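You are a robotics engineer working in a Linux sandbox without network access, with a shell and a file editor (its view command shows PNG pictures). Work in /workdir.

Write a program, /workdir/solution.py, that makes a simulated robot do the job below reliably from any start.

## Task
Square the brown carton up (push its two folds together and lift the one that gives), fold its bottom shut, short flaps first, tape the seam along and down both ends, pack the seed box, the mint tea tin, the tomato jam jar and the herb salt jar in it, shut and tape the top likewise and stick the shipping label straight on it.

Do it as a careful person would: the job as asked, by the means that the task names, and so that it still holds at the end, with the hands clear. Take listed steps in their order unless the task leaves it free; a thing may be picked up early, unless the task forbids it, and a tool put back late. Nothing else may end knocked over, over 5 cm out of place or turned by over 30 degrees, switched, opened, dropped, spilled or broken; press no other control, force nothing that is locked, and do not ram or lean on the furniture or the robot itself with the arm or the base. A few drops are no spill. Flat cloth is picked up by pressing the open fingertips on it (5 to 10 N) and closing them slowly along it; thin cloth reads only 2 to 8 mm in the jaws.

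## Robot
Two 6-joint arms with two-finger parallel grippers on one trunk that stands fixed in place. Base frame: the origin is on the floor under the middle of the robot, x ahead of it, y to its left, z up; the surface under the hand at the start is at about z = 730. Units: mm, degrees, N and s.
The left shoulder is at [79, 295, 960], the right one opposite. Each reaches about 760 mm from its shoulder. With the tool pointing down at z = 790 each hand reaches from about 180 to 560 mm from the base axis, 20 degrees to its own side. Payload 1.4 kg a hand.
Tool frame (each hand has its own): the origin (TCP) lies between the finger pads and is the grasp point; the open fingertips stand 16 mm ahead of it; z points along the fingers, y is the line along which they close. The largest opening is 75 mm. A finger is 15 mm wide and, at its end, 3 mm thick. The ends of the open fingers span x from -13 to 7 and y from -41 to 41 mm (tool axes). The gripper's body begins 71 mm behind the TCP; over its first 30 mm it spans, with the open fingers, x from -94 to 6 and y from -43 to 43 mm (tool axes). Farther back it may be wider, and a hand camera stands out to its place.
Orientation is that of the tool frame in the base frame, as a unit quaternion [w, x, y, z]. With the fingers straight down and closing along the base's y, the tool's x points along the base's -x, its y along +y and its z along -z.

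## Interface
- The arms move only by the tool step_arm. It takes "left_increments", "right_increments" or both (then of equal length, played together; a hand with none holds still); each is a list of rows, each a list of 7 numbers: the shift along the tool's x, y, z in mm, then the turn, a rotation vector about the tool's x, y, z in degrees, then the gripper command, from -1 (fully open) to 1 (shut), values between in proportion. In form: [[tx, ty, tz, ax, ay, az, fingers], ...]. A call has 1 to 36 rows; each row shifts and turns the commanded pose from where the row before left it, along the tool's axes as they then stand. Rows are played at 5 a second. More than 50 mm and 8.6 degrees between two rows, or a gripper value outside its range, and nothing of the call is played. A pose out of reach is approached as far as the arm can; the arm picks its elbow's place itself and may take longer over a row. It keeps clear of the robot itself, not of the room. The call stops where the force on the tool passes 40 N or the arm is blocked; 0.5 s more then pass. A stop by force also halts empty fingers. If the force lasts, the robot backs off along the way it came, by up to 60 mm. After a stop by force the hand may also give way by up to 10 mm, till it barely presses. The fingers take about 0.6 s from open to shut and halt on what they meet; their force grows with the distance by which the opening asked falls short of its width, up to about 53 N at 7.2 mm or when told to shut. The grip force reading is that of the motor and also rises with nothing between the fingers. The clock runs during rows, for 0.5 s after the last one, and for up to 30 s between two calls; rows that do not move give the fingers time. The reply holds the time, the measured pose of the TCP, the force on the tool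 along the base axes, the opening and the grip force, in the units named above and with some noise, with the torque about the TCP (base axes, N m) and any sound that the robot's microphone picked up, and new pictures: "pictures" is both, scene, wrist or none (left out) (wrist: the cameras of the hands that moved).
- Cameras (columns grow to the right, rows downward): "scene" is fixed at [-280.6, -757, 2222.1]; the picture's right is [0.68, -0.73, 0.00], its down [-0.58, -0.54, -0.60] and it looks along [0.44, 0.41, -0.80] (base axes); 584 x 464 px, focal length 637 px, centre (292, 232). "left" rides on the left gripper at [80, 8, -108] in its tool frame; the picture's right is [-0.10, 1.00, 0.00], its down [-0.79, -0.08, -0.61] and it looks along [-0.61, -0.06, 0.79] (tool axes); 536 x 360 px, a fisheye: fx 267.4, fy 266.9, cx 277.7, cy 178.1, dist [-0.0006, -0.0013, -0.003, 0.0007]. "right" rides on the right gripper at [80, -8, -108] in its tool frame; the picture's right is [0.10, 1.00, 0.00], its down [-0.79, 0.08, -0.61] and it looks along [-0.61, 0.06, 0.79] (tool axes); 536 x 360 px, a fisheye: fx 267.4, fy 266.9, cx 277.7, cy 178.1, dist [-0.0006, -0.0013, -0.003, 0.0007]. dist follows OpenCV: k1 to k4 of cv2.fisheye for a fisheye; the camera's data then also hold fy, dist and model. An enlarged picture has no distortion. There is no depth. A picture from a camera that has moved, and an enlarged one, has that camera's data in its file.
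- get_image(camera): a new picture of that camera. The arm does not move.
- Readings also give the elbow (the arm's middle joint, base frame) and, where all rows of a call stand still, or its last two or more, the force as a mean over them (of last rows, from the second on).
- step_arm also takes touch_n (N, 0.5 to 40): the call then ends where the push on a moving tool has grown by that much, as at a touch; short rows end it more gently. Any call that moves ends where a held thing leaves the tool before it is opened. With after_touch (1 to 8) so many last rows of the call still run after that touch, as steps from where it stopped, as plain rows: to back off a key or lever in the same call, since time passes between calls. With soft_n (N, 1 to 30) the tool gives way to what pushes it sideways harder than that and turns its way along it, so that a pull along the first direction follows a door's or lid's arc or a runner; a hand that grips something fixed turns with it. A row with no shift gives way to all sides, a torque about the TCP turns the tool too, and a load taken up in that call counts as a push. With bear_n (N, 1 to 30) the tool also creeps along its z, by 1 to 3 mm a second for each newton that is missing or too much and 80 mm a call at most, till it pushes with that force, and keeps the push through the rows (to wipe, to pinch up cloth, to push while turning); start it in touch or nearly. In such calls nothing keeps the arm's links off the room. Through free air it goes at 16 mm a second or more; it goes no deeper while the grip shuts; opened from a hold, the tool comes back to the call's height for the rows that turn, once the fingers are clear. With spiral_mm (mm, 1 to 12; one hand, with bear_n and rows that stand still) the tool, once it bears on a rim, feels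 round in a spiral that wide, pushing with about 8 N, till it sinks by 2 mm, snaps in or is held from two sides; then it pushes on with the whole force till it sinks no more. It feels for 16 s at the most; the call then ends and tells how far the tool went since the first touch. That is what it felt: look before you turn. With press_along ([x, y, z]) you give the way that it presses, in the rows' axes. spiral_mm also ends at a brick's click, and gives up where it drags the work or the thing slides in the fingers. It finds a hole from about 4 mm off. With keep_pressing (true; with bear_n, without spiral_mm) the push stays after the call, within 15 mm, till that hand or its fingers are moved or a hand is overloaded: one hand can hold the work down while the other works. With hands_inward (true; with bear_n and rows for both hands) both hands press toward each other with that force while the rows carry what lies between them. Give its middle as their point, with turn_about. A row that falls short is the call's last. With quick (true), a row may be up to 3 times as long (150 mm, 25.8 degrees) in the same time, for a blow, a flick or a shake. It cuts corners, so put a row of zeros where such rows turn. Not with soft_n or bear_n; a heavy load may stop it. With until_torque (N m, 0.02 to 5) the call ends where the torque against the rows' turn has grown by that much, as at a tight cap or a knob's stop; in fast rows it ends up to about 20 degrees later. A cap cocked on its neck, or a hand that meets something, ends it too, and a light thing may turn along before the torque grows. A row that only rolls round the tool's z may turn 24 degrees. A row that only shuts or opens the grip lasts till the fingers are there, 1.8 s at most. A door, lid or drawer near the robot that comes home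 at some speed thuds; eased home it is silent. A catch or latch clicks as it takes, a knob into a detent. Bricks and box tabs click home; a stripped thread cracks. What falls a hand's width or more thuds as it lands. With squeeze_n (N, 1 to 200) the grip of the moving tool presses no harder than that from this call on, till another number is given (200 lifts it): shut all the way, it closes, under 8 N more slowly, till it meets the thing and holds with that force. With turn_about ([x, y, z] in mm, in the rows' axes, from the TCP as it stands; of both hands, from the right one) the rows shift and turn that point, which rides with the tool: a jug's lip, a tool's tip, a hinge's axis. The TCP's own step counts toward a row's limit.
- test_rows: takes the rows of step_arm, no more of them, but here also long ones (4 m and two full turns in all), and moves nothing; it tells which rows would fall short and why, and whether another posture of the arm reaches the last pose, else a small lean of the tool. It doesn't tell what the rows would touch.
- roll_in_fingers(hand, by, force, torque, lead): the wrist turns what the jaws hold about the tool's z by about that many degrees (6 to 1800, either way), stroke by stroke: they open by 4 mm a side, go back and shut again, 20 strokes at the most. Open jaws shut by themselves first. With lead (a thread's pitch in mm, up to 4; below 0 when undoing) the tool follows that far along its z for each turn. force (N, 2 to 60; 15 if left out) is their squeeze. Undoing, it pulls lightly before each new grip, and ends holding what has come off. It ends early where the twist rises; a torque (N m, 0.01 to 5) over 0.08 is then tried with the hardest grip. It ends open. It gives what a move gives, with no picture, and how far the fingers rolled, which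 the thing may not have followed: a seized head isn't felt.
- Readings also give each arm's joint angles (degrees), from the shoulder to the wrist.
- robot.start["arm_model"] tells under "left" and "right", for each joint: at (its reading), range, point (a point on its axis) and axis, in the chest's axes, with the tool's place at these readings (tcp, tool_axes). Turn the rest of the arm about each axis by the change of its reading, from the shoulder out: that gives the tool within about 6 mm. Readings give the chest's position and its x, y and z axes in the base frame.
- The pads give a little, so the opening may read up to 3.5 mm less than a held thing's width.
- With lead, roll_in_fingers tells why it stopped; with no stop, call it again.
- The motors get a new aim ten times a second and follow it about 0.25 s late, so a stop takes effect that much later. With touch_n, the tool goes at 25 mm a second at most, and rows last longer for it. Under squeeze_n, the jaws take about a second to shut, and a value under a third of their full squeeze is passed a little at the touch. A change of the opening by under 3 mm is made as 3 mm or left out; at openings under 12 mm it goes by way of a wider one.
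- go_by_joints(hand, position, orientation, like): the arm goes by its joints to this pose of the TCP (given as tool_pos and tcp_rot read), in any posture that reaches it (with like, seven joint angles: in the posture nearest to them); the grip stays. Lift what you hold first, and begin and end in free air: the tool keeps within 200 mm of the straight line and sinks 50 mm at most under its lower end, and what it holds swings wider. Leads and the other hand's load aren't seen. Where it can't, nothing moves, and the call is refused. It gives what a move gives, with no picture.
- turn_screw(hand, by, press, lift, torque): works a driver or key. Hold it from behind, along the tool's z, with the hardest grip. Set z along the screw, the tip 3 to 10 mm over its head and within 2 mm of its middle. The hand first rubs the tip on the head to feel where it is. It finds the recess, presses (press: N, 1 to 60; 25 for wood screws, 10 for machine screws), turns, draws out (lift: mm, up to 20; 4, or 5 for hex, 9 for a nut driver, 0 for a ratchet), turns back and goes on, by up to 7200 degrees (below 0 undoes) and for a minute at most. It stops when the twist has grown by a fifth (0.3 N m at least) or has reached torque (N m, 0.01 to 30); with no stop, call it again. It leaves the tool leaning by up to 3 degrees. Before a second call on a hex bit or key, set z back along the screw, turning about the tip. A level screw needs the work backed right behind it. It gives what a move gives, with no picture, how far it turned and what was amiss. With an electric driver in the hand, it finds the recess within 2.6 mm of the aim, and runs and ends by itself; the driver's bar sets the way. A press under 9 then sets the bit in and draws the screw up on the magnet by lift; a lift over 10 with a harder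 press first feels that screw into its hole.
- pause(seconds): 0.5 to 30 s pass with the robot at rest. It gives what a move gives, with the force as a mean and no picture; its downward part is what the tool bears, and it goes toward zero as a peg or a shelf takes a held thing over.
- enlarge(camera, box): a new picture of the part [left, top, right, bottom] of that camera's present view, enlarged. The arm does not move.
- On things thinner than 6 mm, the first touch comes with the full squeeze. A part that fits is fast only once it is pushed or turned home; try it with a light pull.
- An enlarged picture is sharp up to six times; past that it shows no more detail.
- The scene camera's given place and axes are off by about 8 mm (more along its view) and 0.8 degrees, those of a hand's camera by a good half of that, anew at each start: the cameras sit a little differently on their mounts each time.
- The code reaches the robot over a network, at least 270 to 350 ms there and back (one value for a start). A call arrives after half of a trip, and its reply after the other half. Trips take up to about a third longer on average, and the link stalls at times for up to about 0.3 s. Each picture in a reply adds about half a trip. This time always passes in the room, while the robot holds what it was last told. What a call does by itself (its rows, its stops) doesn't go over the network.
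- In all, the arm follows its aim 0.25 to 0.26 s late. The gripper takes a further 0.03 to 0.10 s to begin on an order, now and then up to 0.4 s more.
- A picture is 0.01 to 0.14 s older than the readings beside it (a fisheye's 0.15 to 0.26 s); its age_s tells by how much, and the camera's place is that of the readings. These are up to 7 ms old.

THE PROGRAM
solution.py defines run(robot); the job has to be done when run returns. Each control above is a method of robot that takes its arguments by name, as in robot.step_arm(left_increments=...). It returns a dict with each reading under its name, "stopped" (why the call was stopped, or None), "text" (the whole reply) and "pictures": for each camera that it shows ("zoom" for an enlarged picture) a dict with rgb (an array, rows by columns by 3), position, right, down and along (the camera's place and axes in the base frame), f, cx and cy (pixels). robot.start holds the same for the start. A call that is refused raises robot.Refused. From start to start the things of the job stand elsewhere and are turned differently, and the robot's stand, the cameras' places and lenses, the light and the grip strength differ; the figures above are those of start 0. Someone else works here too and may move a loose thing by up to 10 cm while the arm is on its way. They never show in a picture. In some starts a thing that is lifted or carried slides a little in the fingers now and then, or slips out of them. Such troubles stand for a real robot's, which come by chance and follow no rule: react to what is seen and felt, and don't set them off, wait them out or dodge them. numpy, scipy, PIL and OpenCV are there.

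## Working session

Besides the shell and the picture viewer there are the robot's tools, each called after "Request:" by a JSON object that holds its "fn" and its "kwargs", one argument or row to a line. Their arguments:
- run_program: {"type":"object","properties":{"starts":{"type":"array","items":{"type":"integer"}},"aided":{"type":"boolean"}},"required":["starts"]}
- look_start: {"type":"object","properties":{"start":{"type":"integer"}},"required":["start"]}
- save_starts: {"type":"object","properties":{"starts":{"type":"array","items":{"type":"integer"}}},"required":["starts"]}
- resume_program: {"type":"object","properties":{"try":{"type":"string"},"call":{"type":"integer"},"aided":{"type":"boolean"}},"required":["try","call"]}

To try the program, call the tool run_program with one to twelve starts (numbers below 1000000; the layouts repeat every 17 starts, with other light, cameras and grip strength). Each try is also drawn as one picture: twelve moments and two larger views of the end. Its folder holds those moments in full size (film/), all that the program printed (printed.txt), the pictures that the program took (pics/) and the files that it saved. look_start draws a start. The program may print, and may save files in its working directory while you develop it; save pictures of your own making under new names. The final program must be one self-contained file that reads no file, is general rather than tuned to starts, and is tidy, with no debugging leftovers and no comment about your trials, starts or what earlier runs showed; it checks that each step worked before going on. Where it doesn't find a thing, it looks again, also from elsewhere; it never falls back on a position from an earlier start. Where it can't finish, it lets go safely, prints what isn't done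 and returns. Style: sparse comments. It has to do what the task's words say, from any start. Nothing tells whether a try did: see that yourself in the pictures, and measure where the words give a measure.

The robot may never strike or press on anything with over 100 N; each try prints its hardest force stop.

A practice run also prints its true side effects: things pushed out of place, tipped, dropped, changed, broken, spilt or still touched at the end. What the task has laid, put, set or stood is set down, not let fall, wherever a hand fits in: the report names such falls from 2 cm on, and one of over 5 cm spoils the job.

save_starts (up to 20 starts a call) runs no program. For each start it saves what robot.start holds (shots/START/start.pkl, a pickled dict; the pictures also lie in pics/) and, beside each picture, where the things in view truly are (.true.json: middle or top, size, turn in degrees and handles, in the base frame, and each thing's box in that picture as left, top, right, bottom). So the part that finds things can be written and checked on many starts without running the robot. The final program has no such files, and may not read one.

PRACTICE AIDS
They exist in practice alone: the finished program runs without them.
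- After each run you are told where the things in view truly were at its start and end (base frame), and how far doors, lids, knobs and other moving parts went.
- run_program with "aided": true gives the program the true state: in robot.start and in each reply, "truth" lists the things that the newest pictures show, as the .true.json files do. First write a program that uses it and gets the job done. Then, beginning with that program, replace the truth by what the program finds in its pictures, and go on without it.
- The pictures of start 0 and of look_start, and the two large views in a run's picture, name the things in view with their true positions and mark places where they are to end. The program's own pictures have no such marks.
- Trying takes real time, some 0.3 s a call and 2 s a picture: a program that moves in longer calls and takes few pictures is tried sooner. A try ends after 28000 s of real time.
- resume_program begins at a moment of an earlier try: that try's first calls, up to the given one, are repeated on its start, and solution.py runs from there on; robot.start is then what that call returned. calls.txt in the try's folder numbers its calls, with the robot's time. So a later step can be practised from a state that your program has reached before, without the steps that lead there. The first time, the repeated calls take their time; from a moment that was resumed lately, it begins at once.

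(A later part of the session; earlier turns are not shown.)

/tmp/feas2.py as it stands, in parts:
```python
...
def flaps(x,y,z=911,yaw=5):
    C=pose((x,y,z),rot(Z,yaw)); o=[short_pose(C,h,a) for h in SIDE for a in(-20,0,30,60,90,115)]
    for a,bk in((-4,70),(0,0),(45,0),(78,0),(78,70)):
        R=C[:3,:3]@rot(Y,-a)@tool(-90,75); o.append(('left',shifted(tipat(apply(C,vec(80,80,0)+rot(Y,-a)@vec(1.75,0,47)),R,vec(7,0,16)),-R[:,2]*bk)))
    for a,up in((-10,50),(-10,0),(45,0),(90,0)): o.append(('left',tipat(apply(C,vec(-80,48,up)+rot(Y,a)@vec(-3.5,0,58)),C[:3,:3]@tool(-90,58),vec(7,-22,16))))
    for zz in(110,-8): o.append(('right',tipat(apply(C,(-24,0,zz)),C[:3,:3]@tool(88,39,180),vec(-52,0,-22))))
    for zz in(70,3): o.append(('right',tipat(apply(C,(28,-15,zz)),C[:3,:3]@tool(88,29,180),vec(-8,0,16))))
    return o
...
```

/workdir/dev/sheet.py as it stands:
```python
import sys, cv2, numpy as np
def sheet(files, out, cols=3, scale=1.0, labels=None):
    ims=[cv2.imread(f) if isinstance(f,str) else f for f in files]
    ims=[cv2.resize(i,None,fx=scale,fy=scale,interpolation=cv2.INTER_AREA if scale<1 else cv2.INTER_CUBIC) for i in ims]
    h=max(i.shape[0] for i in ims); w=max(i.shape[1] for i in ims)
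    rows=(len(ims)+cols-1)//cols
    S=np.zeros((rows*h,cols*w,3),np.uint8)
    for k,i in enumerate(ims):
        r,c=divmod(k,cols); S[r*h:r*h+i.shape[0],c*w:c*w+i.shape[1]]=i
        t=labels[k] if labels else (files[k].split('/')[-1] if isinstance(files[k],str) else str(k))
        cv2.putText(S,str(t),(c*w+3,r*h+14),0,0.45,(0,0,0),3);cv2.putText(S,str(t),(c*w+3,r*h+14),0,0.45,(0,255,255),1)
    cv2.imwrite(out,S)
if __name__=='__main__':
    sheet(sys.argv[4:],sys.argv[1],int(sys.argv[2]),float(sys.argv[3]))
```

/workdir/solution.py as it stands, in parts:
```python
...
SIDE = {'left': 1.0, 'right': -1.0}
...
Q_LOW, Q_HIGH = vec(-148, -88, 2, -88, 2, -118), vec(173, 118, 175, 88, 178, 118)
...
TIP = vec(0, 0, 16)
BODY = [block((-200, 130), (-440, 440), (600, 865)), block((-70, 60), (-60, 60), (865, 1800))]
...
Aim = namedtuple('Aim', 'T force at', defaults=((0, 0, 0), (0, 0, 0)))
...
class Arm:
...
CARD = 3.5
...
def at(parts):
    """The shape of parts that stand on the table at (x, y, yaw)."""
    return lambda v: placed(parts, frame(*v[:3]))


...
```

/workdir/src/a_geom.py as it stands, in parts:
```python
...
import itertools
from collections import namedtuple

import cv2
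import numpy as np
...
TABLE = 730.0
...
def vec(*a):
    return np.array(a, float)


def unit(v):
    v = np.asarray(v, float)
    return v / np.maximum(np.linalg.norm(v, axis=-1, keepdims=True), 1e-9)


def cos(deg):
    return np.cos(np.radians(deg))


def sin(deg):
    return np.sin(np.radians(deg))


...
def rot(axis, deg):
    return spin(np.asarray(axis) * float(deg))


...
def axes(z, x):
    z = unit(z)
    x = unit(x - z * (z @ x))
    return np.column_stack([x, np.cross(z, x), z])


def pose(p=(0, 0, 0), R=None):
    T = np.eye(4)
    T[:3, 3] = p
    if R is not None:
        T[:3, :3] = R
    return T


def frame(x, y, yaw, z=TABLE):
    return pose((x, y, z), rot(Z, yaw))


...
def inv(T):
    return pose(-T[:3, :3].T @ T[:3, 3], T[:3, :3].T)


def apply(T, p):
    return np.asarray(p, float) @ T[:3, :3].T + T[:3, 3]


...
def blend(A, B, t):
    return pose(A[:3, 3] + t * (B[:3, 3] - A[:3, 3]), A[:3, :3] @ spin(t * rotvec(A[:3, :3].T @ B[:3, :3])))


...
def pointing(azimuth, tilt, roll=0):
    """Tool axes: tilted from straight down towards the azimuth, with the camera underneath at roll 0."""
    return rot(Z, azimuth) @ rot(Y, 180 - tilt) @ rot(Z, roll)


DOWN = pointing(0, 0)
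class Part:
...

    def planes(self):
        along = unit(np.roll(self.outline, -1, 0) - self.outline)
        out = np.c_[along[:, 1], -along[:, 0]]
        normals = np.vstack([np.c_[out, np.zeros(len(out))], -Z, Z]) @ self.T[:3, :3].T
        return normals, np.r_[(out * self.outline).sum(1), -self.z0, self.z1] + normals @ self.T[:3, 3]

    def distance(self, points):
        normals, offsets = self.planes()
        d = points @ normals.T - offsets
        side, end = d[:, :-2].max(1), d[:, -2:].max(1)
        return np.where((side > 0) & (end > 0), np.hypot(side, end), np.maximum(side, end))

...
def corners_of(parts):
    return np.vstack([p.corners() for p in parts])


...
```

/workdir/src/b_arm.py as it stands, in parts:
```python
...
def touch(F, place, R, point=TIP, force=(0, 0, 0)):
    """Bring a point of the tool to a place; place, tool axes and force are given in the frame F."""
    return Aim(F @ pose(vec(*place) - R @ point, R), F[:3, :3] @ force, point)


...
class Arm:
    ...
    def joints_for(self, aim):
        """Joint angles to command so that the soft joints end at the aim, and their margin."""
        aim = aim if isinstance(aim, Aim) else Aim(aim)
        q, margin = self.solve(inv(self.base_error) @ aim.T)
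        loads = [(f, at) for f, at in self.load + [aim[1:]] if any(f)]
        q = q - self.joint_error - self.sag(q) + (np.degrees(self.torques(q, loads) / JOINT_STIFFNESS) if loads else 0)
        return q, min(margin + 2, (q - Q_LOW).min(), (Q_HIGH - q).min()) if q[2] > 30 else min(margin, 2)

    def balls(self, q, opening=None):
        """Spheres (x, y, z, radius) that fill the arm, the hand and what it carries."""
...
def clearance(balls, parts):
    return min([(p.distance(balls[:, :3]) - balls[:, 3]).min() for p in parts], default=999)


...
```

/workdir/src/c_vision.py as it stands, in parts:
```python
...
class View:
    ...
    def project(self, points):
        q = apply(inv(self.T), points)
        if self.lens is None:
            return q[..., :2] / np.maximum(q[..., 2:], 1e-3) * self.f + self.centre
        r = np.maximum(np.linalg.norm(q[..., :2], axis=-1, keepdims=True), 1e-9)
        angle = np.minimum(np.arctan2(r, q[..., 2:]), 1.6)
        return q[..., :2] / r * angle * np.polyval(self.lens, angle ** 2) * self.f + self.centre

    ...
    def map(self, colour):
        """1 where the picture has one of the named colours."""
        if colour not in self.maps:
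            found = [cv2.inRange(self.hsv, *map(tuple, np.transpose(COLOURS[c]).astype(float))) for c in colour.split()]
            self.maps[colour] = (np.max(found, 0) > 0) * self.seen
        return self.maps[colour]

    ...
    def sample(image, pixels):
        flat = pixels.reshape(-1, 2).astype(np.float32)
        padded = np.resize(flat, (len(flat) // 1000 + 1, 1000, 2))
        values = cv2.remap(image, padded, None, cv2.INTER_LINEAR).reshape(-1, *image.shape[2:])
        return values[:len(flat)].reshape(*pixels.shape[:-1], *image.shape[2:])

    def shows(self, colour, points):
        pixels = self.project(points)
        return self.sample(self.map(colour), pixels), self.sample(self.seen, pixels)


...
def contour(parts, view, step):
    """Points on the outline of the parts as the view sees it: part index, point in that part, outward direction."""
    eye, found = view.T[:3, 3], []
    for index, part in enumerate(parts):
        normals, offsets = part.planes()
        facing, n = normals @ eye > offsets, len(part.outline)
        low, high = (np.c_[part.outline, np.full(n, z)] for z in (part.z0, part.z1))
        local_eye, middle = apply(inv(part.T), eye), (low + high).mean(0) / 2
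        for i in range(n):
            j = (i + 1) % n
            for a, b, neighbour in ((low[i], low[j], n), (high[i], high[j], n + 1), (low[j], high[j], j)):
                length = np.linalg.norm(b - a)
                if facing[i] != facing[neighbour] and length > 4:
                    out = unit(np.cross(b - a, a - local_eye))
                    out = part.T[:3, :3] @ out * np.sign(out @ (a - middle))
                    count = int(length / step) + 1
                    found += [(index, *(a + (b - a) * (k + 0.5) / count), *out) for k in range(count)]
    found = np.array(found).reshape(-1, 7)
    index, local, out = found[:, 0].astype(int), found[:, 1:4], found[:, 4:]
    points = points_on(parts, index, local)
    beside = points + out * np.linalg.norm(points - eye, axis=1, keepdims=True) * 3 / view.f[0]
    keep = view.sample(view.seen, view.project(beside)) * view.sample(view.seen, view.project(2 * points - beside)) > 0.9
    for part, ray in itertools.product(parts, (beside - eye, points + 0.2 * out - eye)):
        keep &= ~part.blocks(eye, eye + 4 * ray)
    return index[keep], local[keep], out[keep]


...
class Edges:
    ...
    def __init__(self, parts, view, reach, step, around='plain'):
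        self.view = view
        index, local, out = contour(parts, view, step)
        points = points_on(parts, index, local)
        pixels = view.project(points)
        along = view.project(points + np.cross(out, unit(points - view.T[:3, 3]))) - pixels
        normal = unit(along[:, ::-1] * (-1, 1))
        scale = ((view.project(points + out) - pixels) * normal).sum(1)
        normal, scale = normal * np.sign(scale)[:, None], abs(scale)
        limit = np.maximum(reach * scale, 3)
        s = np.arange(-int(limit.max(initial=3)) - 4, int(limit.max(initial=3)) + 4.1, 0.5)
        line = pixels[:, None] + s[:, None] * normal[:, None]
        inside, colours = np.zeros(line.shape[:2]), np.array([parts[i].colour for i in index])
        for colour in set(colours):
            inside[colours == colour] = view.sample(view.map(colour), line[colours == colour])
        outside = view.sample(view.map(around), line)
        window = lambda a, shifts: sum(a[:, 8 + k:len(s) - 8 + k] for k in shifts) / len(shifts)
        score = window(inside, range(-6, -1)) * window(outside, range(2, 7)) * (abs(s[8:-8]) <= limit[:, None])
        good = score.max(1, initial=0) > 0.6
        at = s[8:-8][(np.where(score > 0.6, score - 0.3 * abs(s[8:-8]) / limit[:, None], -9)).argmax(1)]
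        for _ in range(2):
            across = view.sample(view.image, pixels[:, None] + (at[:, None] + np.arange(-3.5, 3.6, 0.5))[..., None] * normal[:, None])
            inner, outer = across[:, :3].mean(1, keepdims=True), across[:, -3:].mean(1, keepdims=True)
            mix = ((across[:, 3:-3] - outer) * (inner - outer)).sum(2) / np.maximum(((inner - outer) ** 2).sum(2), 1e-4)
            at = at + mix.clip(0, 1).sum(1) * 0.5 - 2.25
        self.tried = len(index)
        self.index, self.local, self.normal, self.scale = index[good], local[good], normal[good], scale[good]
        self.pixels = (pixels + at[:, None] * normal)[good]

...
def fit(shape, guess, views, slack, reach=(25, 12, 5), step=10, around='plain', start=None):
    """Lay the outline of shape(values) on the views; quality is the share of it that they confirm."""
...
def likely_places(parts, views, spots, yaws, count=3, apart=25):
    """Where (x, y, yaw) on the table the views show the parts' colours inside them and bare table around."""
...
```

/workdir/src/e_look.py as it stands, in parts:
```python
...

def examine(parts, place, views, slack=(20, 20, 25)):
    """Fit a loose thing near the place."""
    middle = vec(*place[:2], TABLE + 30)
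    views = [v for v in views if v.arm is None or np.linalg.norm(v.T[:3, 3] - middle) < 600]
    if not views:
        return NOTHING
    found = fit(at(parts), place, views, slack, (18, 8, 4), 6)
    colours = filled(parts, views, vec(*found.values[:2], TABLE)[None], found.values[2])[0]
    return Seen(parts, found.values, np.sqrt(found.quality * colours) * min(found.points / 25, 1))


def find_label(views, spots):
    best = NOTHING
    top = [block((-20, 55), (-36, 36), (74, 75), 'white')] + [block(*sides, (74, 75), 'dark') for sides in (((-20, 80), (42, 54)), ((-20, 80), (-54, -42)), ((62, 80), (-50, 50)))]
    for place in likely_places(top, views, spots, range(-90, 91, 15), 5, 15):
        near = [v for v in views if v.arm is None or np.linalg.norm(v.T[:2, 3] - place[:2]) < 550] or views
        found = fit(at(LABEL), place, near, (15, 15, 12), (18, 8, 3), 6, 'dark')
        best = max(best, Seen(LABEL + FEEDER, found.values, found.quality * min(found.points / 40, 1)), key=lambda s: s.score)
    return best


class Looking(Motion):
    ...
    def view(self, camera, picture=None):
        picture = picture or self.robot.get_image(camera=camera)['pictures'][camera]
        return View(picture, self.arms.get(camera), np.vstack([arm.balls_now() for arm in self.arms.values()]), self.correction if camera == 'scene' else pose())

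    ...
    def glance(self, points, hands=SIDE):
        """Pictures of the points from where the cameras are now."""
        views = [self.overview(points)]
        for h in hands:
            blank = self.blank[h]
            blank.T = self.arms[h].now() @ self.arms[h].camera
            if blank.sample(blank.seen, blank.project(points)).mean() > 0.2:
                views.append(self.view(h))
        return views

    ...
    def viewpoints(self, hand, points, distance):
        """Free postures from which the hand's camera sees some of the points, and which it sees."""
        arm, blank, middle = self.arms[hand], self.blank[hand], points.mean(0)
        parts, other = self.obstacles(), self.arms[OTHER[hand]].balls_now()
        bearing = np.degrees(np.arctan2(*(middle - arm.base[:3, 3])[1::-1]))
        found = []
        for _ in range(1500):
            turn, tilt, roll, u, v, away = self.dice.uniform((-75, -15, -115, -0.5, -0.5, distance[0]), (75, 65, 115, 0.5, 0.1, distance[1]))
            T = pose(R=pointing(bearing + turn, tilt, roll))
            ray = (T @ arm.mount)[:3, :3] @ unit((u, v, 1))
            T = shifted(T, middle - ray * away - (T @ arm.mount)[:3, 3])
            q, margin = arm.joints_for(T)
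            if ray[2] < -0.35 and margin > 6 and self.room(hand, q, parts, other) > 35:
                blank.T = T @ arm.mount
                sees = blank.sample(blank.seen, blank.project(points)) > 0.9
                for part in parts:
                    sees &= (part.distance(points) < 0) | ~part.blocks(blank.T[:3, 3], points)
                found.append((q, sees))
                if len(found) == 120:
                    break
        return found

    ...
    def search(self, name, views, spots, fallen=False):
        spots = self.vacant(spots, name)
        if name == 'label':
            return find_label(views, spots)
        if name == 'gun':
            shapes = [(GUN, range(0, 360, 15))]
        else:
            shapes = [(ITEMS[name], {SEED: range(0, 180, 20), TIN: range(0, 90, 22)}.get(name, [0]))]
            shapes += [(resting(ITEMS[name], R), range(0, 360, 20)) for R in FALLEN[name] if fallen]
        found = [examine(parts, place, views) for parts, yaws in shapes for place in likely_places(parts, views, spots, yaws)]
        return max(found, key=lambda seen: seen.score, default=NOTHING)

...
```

View /workdir/dev/v/a.png

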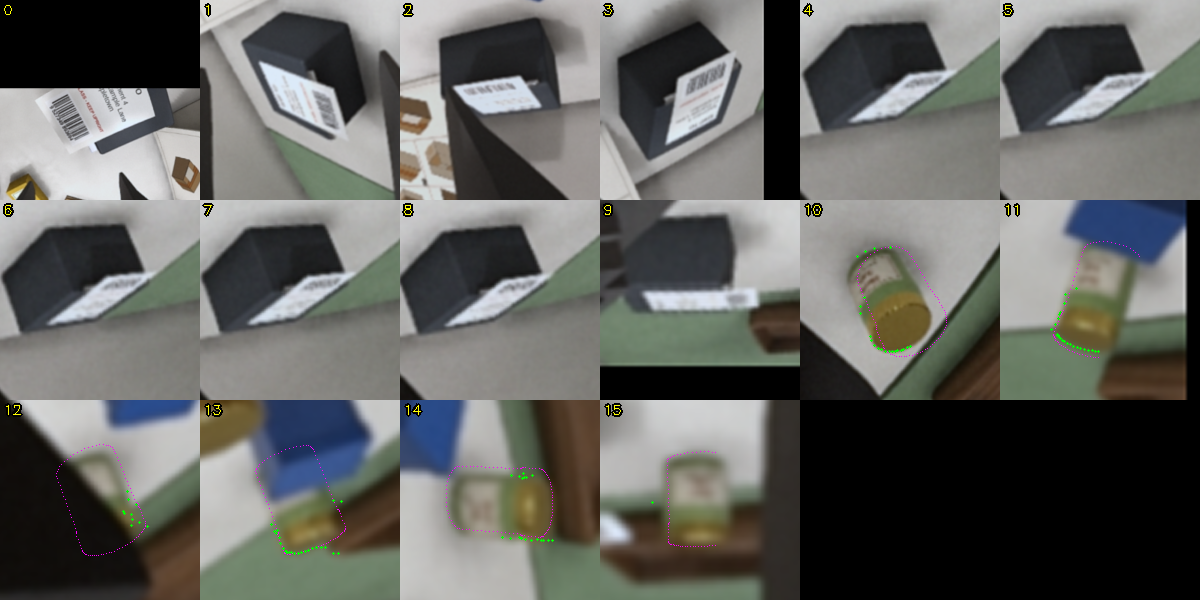

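```bash
cd /workdir; python3 - <<'E'
p='src/c_vision.py'; s=open(p).read()
s=s.replace("""    def shows(self, colour, points):
        pixels = self.project(points)
        return self.sample(self.map(colour), pixels), self.sample(self.seen, pixels)
""","""    def sees(self, points, image=None):
        near = self.arm is None or np.linalg.norm(points - self.T[:3, 3], axis=-1) < 620
        return self.sample(self.seen if image is None else image, self.project(points)) * near

    def shows(self, colour, points):
        return self.sees(points, self.map(colour)), self.sees(points)
""")
s=s.replace("keep = view.sample(view.seen, view.project(beside)) * view.sample(view.seen, view.project(2 * points - beside)) > 0.9","keep = view.sees(beside) * view.sees(2 * points - beside) > 0.9")
s=s.replace("""        self.tried = len(index)
""","""        beyond = len(s) // 2 + 5
        self.tried = (good | (inside[:, beyond] + outside[:, beyond] > 0.5)).sum()
""")
open(p,'w').write(s)
p='src/e_look.py'; s=open(p).read()
s=s.replace("""    middle = vec(*place[:2], TABLE + 30)
    views = [v for v in views if v.arm is None or np.linalg.norm(v.T[:3, 3] - middle) < 600]
    if not views:
""","""    views = facing(views, at(parts)(place))
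    if not views:
""")
s=s.replace('''def examine(''','''def facing(views, parts):
    return [v for v in views if v.sees(corners_of(parts)).any()]


def examine(''')
s=s.replace("""        near = [v for v in views if v.arm is None or np.linalg.norm(v.T[:2, 3] - place[:2]) < 550] or views
        found = fit(at(LABEL), place, near,""","""        found = fit(at(LABEL), place, facing(views, at(LABEL)(place)) or views,""")
s=s.replace("for place in likely_places(parts, views, spots, yaws)]","for place in likely_places(parts, views, spots, yaws, 4)]")
s=s.replace("blank.sample(blank.seen, blank.project(points))","blank.sees(points)")
s=s.replace("if ray[2] < -0.35 and","if ray[2] < -0.5 and")
open(p,'w').write(s)
p='src/a_geom.py'; s=open(p).read()
s=s.replace("from collections import namedtuple\n","from collections import namedtuple\nfrom functools import cached_property\n")
s=s.replace("    def planes(self):","    @cached_property\n    def planes(self):").replace("self.planes()","self.planes")
open(p,'w').write(s)
p='src/c_vision.py'; s=open(p).read(); s=s.replace("part.planes()","part.planes"); open(p,'w').write(s)
E
cat > src/f_poses.py <<'E'
# ---------------------------------------------------------------- how the hands meet the carton

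# What one hand has to reach in a step: aims(frame, option) for one of the options.
Reach = namedtuple('Reach', 'hand aims options opening', defaults=((0,), 0))


def tip_on_flat(C, hand, force=0, drag=(0, 0), up=0, tilt=20):
    s = SIDE[hand]
    spot = apply(C, (0, -80 + 135 * s, (9, 12)[s < 0] + up))
    bearing = np.degrees(np.arctan2(spot[1] - 300 * s, spot[0] - 60))
    return touch(pose(), spot, pointing(bearing, tilt), vec(7, 0, 16), (*drag, -force))


def tip_at_fold(C, hand, y, z, tilt, force=(0, 0), lean=10):
    s = SIDE[hand]
    return touch(C, (0, y, z), rot(X, -s * tilt) @ rot(Y, -lean) @ DOWN, vec(4, -3 * s, 16), (0, *force))


def tips_at_folds(C, left_up, right_up, force, left_tilt, right_tilt):
    """Both tips on the folds, with the walls that meet on the table raised by the angles."""
    left = vec(-121 + 2 * LONG * cos(left_up), 2 * LONG * sin(left_up))
    right = vec(-121 - 2 * WIDE * cos(right_up), 2 * WIDE * sin(right_up))
    push = unit(right - left) * force
    under = (3 + left_up / 5) * min(left_up / 12, 1) - 1
    return (tip_at_fold(C, 'left', left[0] - 2, left[1] - under, left_tilt, push),
            tip_at_fold(C, 'right', right[0] - 3 * sin(right_up), right[1] - 3 - 7 * sin(right_up), right_tilt, -push))


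OPENING = ((12, 0, 14, 33, 8), (10, 10, 12, 30, 12), (5, 22, 10, 22, 20), (0, 32, 8, 15, 25), (0, 45, 6, 15, 25), (0, 60, 4, 18, 25))
OVERFOLD = ((0, 73, 5, 25, 15), (12, 72, 6, 32, 15), (25, 70, 6, 38, 15), (30, 80, 6, 42, 12), (33, 90, 6, 45, 10), (35, 98, 5, 50, 10), (36, 105, 5, 52, 10))
UNFOLD = ((33, 90, 4, 48, 10), (25, 85, 4, 42, 10), (15, 85, 3, 42, 10), (6, 85, 2, 40, 10), (0, 82, 0, 36, 10), (0, 65, 0, 36, 10))

# Standing the tube up: its angle, the share of the way, the hand's roll and the lift.
RAISING = ((0, 0, 28, 0), (10, 0, 28, 0), (20, 0.02, 28, 0), (30, 0.07, 30, 8), (40, 0.25, 45, 15), (50, 0.51, 60, 18),
           (60, 0.78, 72, 22), (70, 1, 80, 25), (72, 1, 80, 6))
LOWERING = ((80, 1, 80, 3), (90, 1, 80, 3))


def raising_grip(start, end, angle, way, roll, up, slant=60, back=0):
    """The left hand on the upper bottom flap; start and end are the frames of the lying and the standing tube."""
    foot = blend(start @ pose((HIGH + FLAP, 0, 0)), end @ pose((-61, 0, 0)), way)
    hinge = rot(Y, angle) @ (-2 * HIGH - FLAP, 25, 2 * WIDE + 1.5 * CARD) + up * Z
    along = vec(cos(slant), -sin(slant), 0)
    return foot @ pose(hinge, rot(Y, roll)) @ pose(-66 * X - back * along, axes(along, np.cross(Z, along)))


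def side_grip(C, hand, x, z, turn, out=0, force=0):
    """A fingertip's corner on an end wall, which may swing about it."""
    s = SIDE[hand]
    R = rot(Y, turn) @ rot(X, -s * (45 if s > 0 else 32)) @ rot(Y, -25) @ DOWN
    return touch(C, (x, s * (LONG + CARD + out), z), R, vec(7, -3 * s, 16), (0, -s * force, 0))


TURNS = {'left': (0, -12, 12, -24), 'right': (-8, -20, 4, -32)}


# The following frames lie on the carton's axis, at the height of the long flaps' creases.

def short_push(C, hand, angle, lean, force=0, off=0):
    s, radius = SIDE[hand], np.interp(angle, (90, 120), (62, 54))
    normal = vec(0, s * cos(angle), sin(angle))
    R = rot(X, -s * np.interp(angle, (0, 80, 115), (45, 42, 34) if s > 0 else (36, 36, 30))) @ rot(Y, -lean) @ DOWN
    spot = vec(0, s * (LONG - radius * sin(angle)), radius * cos(angle) - CARD) + (CARD + 1.5 + off) * normal
    return touch(C, spot, R, vec(7, 0, 16), -force * normal)


def back_pinch(C, angle, tilt, back=0):
    R = rot(Y, -angle) @ pointing(-90, tilt)
    return touch(C, vec(WIDE, 80, 0) + rot(Y, -angle) @ (CARD / 2, 0, 47) - back * R[:, 2], R, vec(7, 0, 16))


def iron(C, z):
    """The right hand's tip on one short flap and its heel on the other."""
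    return touch(C, (-24, 0, z), pointing(88, 39, 180), vec(-52, 0, -22))


def back_press(C, z, force=(0, 0, 0)):
    return touch(C, (28, -15, z), pointing(88, 29, 180), vec(-8, 0, 16), force)


def front_hook(C, angle, up=0, force=(0, 0, 0), y=48):
    return touch(C, vec(-WIDE, y, up) + rot(Y, angle) @ (-CARD, 0, 58), pointing(-90, 58), vec(7, -22, 16), force)


def bridge(C, z, tilt, force=0):
    """The left hand's open fingers on both long flaps."""
    return touch(C, (0, 70, CARD + z), pointing(-90, tilt), vec(7, 0, 16), (0, 0, -force))


def corner_pin(C, z, bearing, force=0):
    return touch(C, (64, 70, CARD + z), pointing(bearing, 52, -90), TIP, (0, 0, -force))


GUN_GRIP = pose((-48, -17, 27), rot(Z, 180) @ DOWN)


def roller_at(C, y, z, slope, force=(0, 0), grip=GUN_GRIP):
    """The gun in the plane of the seam, its roller's middle at y and z over the top; at slope 90 it points down."""
    G = C @ pose((0, y, CARD + z), rot(X, slope - 90) @ axes(-X, -Z)) @ pose(-ROLLER)
    return Aim(G @ grip, C[:3, :3] @ (0, *force), apply(inv(grip), ROLLER))


def label_pinch(F, tilt, x=0, z=0):
    """F is the label's frame, on its face."""
    return F @ pose((x - 54, 0, z + 2), pointing(0, tilt, 90))


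def label_seat(C, side):
    return C @ pose((40 * side, 0, CARD), rot(Z, -90))


SQUARING = [
    Reach('left', lambda C, _: [tip_at_fold(C, 'left', 124, 2, 15), tip_at_fold(C, 'left', 102, 45, 33, (-30, -3))] + [tips_at_folds(C, *k)[0] for k in (OVERFOLD[0], OVERFOLD[-1], UNFOLD[-1])]),
    Reach('right', lambda C, _: [tip_at_fold(C, 'right', -283, 0, 8), tip_at_fold(C, 'right', -283, 0, 8, (20, -12))] + [tips_at_folds(C, *k)[1] for k in (OPENING[3], OVERFOLD[-1])]),
]
SLANTS = (60, 68, 52, 76)
TAKING_UP = Reach('left', lambda C, slant: [raising_grip(C, C, *RAISING[k], slant, back) for k, back in ((0, 70), (0, 0), (3, 0))], SLANTS, 75)
PUTTING_DOWN = Reach('left', lambda C, slant: [raising_grip(C, C, *k, slant) for k in (RAISING[-2], LOWERING[-1])], SLANTS, 45)
SHORT_FLAPS = {h: Reach(h, lambda C, lean, h=h: [short_push(C, h, a, lean, 5 * (a > 0)) for a in (-20, 30, 80, 115)], (25, 18, 32)) for h in SIDE}
PINCHING = Reach('left', lambda C, tilt: [back_pinch(C, a, tilt, b) for a, b in ((-4, 50), (0, 0), (45, 0), (74, 0), (74, 45))], (75, 82, 68, 88), 10)
IRONING = Reach('right', lambda C, _: [iron(C, 100), iron(C, -8), back_press(C, 70), back_press(C, CARD, (-3, 0, -24))])
HOOKING = Reach('left', lambda C, _: [front_hook(C, -10, 45), front_hook(C, 20, 0, (6, 0, -3)), front_hook(C, 90, 0, (0, 0, -20))], (0,), 44)
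FLAPS = [PINCHING, IRONING, HOOKING, *SHORT_FLAPS.values()]
BRIDGING = Reach('left', lambda C, tilt: [bridge(C, 70, tilt), bridge(C, 0, tilt, 21)], (32, 40, 48, 24), 60)
PINNING = Reach('left', lambda C, bearing: [corner_pin(C, 40, bearing), corner_pin(C, 2, bearing, 14)], (-140, -130, -150))
ROLLING = Reach('right', lambda C, _: [roller_at(C, *k) for k in ((-170, -40, 120), (-130, -55, 120, (6, 0)), (-100, 12, 85, (0, -9)), (135, 12, 38, (3, -5)), (130, -58, 38, (-5, -3)), (165, -30, 54))], (0,), 22)
TAPING = [ROLLING, PINNING, BRIDGING]


def holding(hand, x, z):
    return Reach(hand, lambda C, turn: [side_grip(C, hand, x, z + 10, turn, 35), side_grip(C, hand, x, z, turn, 0, 11)], TURNS[hand])


E
cat > /tmp/f1.py <<'E'
exec(open('/workdir/dev/off.py').read())
A={h:Arm(h) for h in SIDE}
def ease(r,C):
    best=(-99,None,None)
    for o in r.options:
        m=[]
        for a in r.aims(C,o):
            q,mg=A[r.hand].joints_for(a); m.append((min(mg,clearance(A[r.hand].balls(q,r.opening),BODY)/2),int(np.minimum(q-Q_LOW,Q_HIGH-q).argmin())+1))
        k=int(np.argmin([x[0] for x in m])); best=max(best,(m[k][0],k,m[k][1]),key=lambda b:b[0])
    return best
def show(name,R,z,yaws,xs=(340,400,460),ys=(-40,-100,-160,-220)):
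    print(name)
    for yaw in yaws:
        for x in xs:
            print(' yaw',yaw,'x',x,end=': ')
            for y in ys:
                e=[ease(r,frame(x,y,yaw,z)) for r in R]; k=int(np.argmin([a[0] for a in e])); print('%4.0f r%d.%d q%d'%(e[k][0],k,*e[k][1:]),end=' |')
            print()
if __name__=='__main__':
  show('flaps up',FLAPS,911,(-10,0,10));show('flaps low',FLAPS,834.5,(-10,0,10))
  show('tape up',TAPING,911,(30,40));show('tape low',TAPING,834.5,(30,40))
  show('stand',[TAKING_UP],730,(0,-10,10));show('stand2',[PUTTING_DOWN],730,(0,))
E
python3 /tmp/f1.py
```

```text
flaps up
 yaw -10 x 340:  -28 r1.1 q6 | -18 r1.1 q6 |  -5 r1.1 q6 |  12 r1.1 q6 |
 yaw -10 x 400:  -23 r1.1 q6 | -13 r1.1 q6 |  -1 r1.1 q6 |  12 r1.1 q6 |
 yaw -10 x 460:  -29 r0.0 q4 |  -9 r1.1 q6 |   1 r1.1 q6 |   4 r2.2 q3 |
 yaw 0 x 340:  -16 r1.1 q6 |  -5 r1.1 q6 |   9 r0.4 q4 |  13 r1.2 q4 |
 yaw 0 x 400:  -10 r1.1 q6 |   0 r1.1 q6 |  13 r1.1 q6 |  10 r1.2 q4 |
 yaw 0 x 460:   -6 r1.1 q6 |   4 r1.1 q6 |   9 r1.2 q4 |   3 r1.2 q4 |
 yaw 10 x 340:   -3 r0.4 q4 |   1 r0.4 q4 |   7 r0.4 q4 |   7 r1.2 q4 |
 yaw 10 x 400:    3 r1.1 q6 |   7 r0.4 q4 |   8 r1.2 q4 |   2 r1.2 q4 |
 yaw 10 x 460:    3 r1.2 q4 |   1 r1.2 q4 |  -3 r1.2 q4 |  -9 r1.2 q4 |
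flaps low
 yaw -10 x 340:  -28 r1.1 q6 | -18 r1.1 q6 |  -5 r0.4 q4 |   2 r0.4 q4 |
 yaw -10 x 400:  -23 r1.1 q6 | -13 r1.1 q6 |  -1 r1.1 q6 |  11 r0.4 q4 |
 yaw -10 x 460:  -18 r1.1 q6 | -10 r1.1 q6 |   1 r1.1 q6 |   9 r0.1 q5 |
 yaw 0 x 340:  -23 r0.4 q4 | -22 r0.4 q4 | -14 r0.4 q4 |  -4 r0.4 q4 |
 yaw 0 x 400:  -10 r1.1 q6 |  -8 r0.4 q4 |  -3 r0.4 q4 |   4 r0.4 q4 |
 yaw 0 x 460:   -6 r1.1 q6 |   4 r1.1 q6 |   7 r0.4 q4 |  13 r0.4 q4 |
 yaw 10 x 340:  -41 r0.4 q4 | -31 r0.4 q4 | -17 r0.4 q4 |  -5 r0.4 q4 |
 yaw 10 x 400:  -23 r0.4 q4 | -17 r0.4 q4 |  -8 r0.4 q4 |   1 r0.4 q4 |
 yaw 10 x 460:   -9 r0.4 q4 |  -5 r0.4 q4 |   1 r0.4 q4 |   9 r0.4 q4 |
tape up
 yaw 30 x 340:  -23 r0.3 q5 | -25 r0.3 q5 | -25 r0.3 q5 | -25 r0.3 q5 |
 yaw 30 x 400:   -8 r0.4 q5 |  -4 r0.3 q5 |  -2 r0.3 q5 |   1 r0.3 q3 |
 yaw 30 x 460:    2 r0.3 q5 |   0 r1.0 q4 |  -6 r1.0 q4 | -16 r1.0 q3 |
 yaw 40 x 340:  -35 r0.3 q5 | -38 r0.3 q5 | -31 r0.3 q3 | -12 r0.3 q3 |
 yaw 40 x 400:  -12 r0.3 q5 | -11 r0.3 q3 | -10 r0.3 q3 |  -1 r0.3 q3 |
 yaw 40 x 460:    2 r0.4 q4 |   7 r0.3 q4 |  10 r0.3 q3 |  11 r1.0 q4 |
tape low
 yaw 30 x 340:  -24 r0.4 q5 | -25 r0.3 q5 | -26 r0.3 q4 | -26 r0.3 q3 |
 yaw 30 x 400:  -10 r0.3 q4 |  -7 r0.4 q4 |  -4 r0.4 q4 |  -1 r0.4 q4 |
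 yaw 30 x 460:    2 r0.3 q4 |   5 r0.3 q4 |   6 r1.0 q4 |  -6 r1.0 q3 |
 yaw 40 x 340:  -35 r0.3 q4 | -39 r0.3 q4 | -32 r0.3 q4 | -12 r0.3 q3 |
 yaw 40 x 400:  -13 r0.4 q4 | -12 r0.3 q4 | -10 r0.3 q4 | -12 r0.4 q4 |
 yaw 40 x 460:   -1 r0.3 q4 |   5 r0.4 q4 |   0 r0.4 q4 | -10 r0.4 q4 |
stand
 yaw 0 x 340:    3 r0.0 q3 |   3 r0.0 q3 |  10 r0.1 q4 |   7 r0.1 q4 |
 yaw 0 x 400:    5 r0.0 q3 |  11 r0.0 q3 |  18 r0.1 q4 |  18 r0.0 q4 |
 yaw 0 x 460:   11 r0.0 q3 |  21 r0.0 q3 |  26 r0.1 q4 |  24 r0.1 q4 |
 yaw -10 x 340:   -1 r0.0 q3 |   7 r0.0 q3 |  11 r0.0 q3 |  15 r0.0 q4 |
 yaw -10 x 400:    7 r0.0 q3 |  12 r0.0 q3 |  20 r0.0 q3 |  20 r0.1 q4 |
 yaw -10 x 460:   16 r0.0 q5 |  21 r0.1 q4 |  29 r0.0 q3 |  31 r0.0 q4 |
 yaw 10 x 340:   -2 r0.0 q3 |   3 r0.0 q3 |  -1 r0.0 q4 |  -4 r0.0 q4 |
 yaw 10 x 400:    6 r0.0 q3 |  13 r0.0 q3 |  14 r0.0 q4 |   8 r0.0 q4 |
 yaw 10 x 460:   17 r0.0 q3 |  22 r0.1 q4 |  20 r0.1 q4 |  19 r0.1 q4 |
stand2
 yaw 0 x 340:   49 r0.1 q5 |  46 r0.1 q5 |  42 r0.0 q5 |  36 r0.0 q5 |
 yaw 0 x 400:   39 r0.1 q5 |  37 r0.1 q5 |  36 r0.1 q5 |  25 r0.1 q5 |
 yaw 0 x 460:   27 r0.1 q5 |  28 r0.1 q5 |  17 r0.1 q5 |  -0 r0.1 q3 |
```

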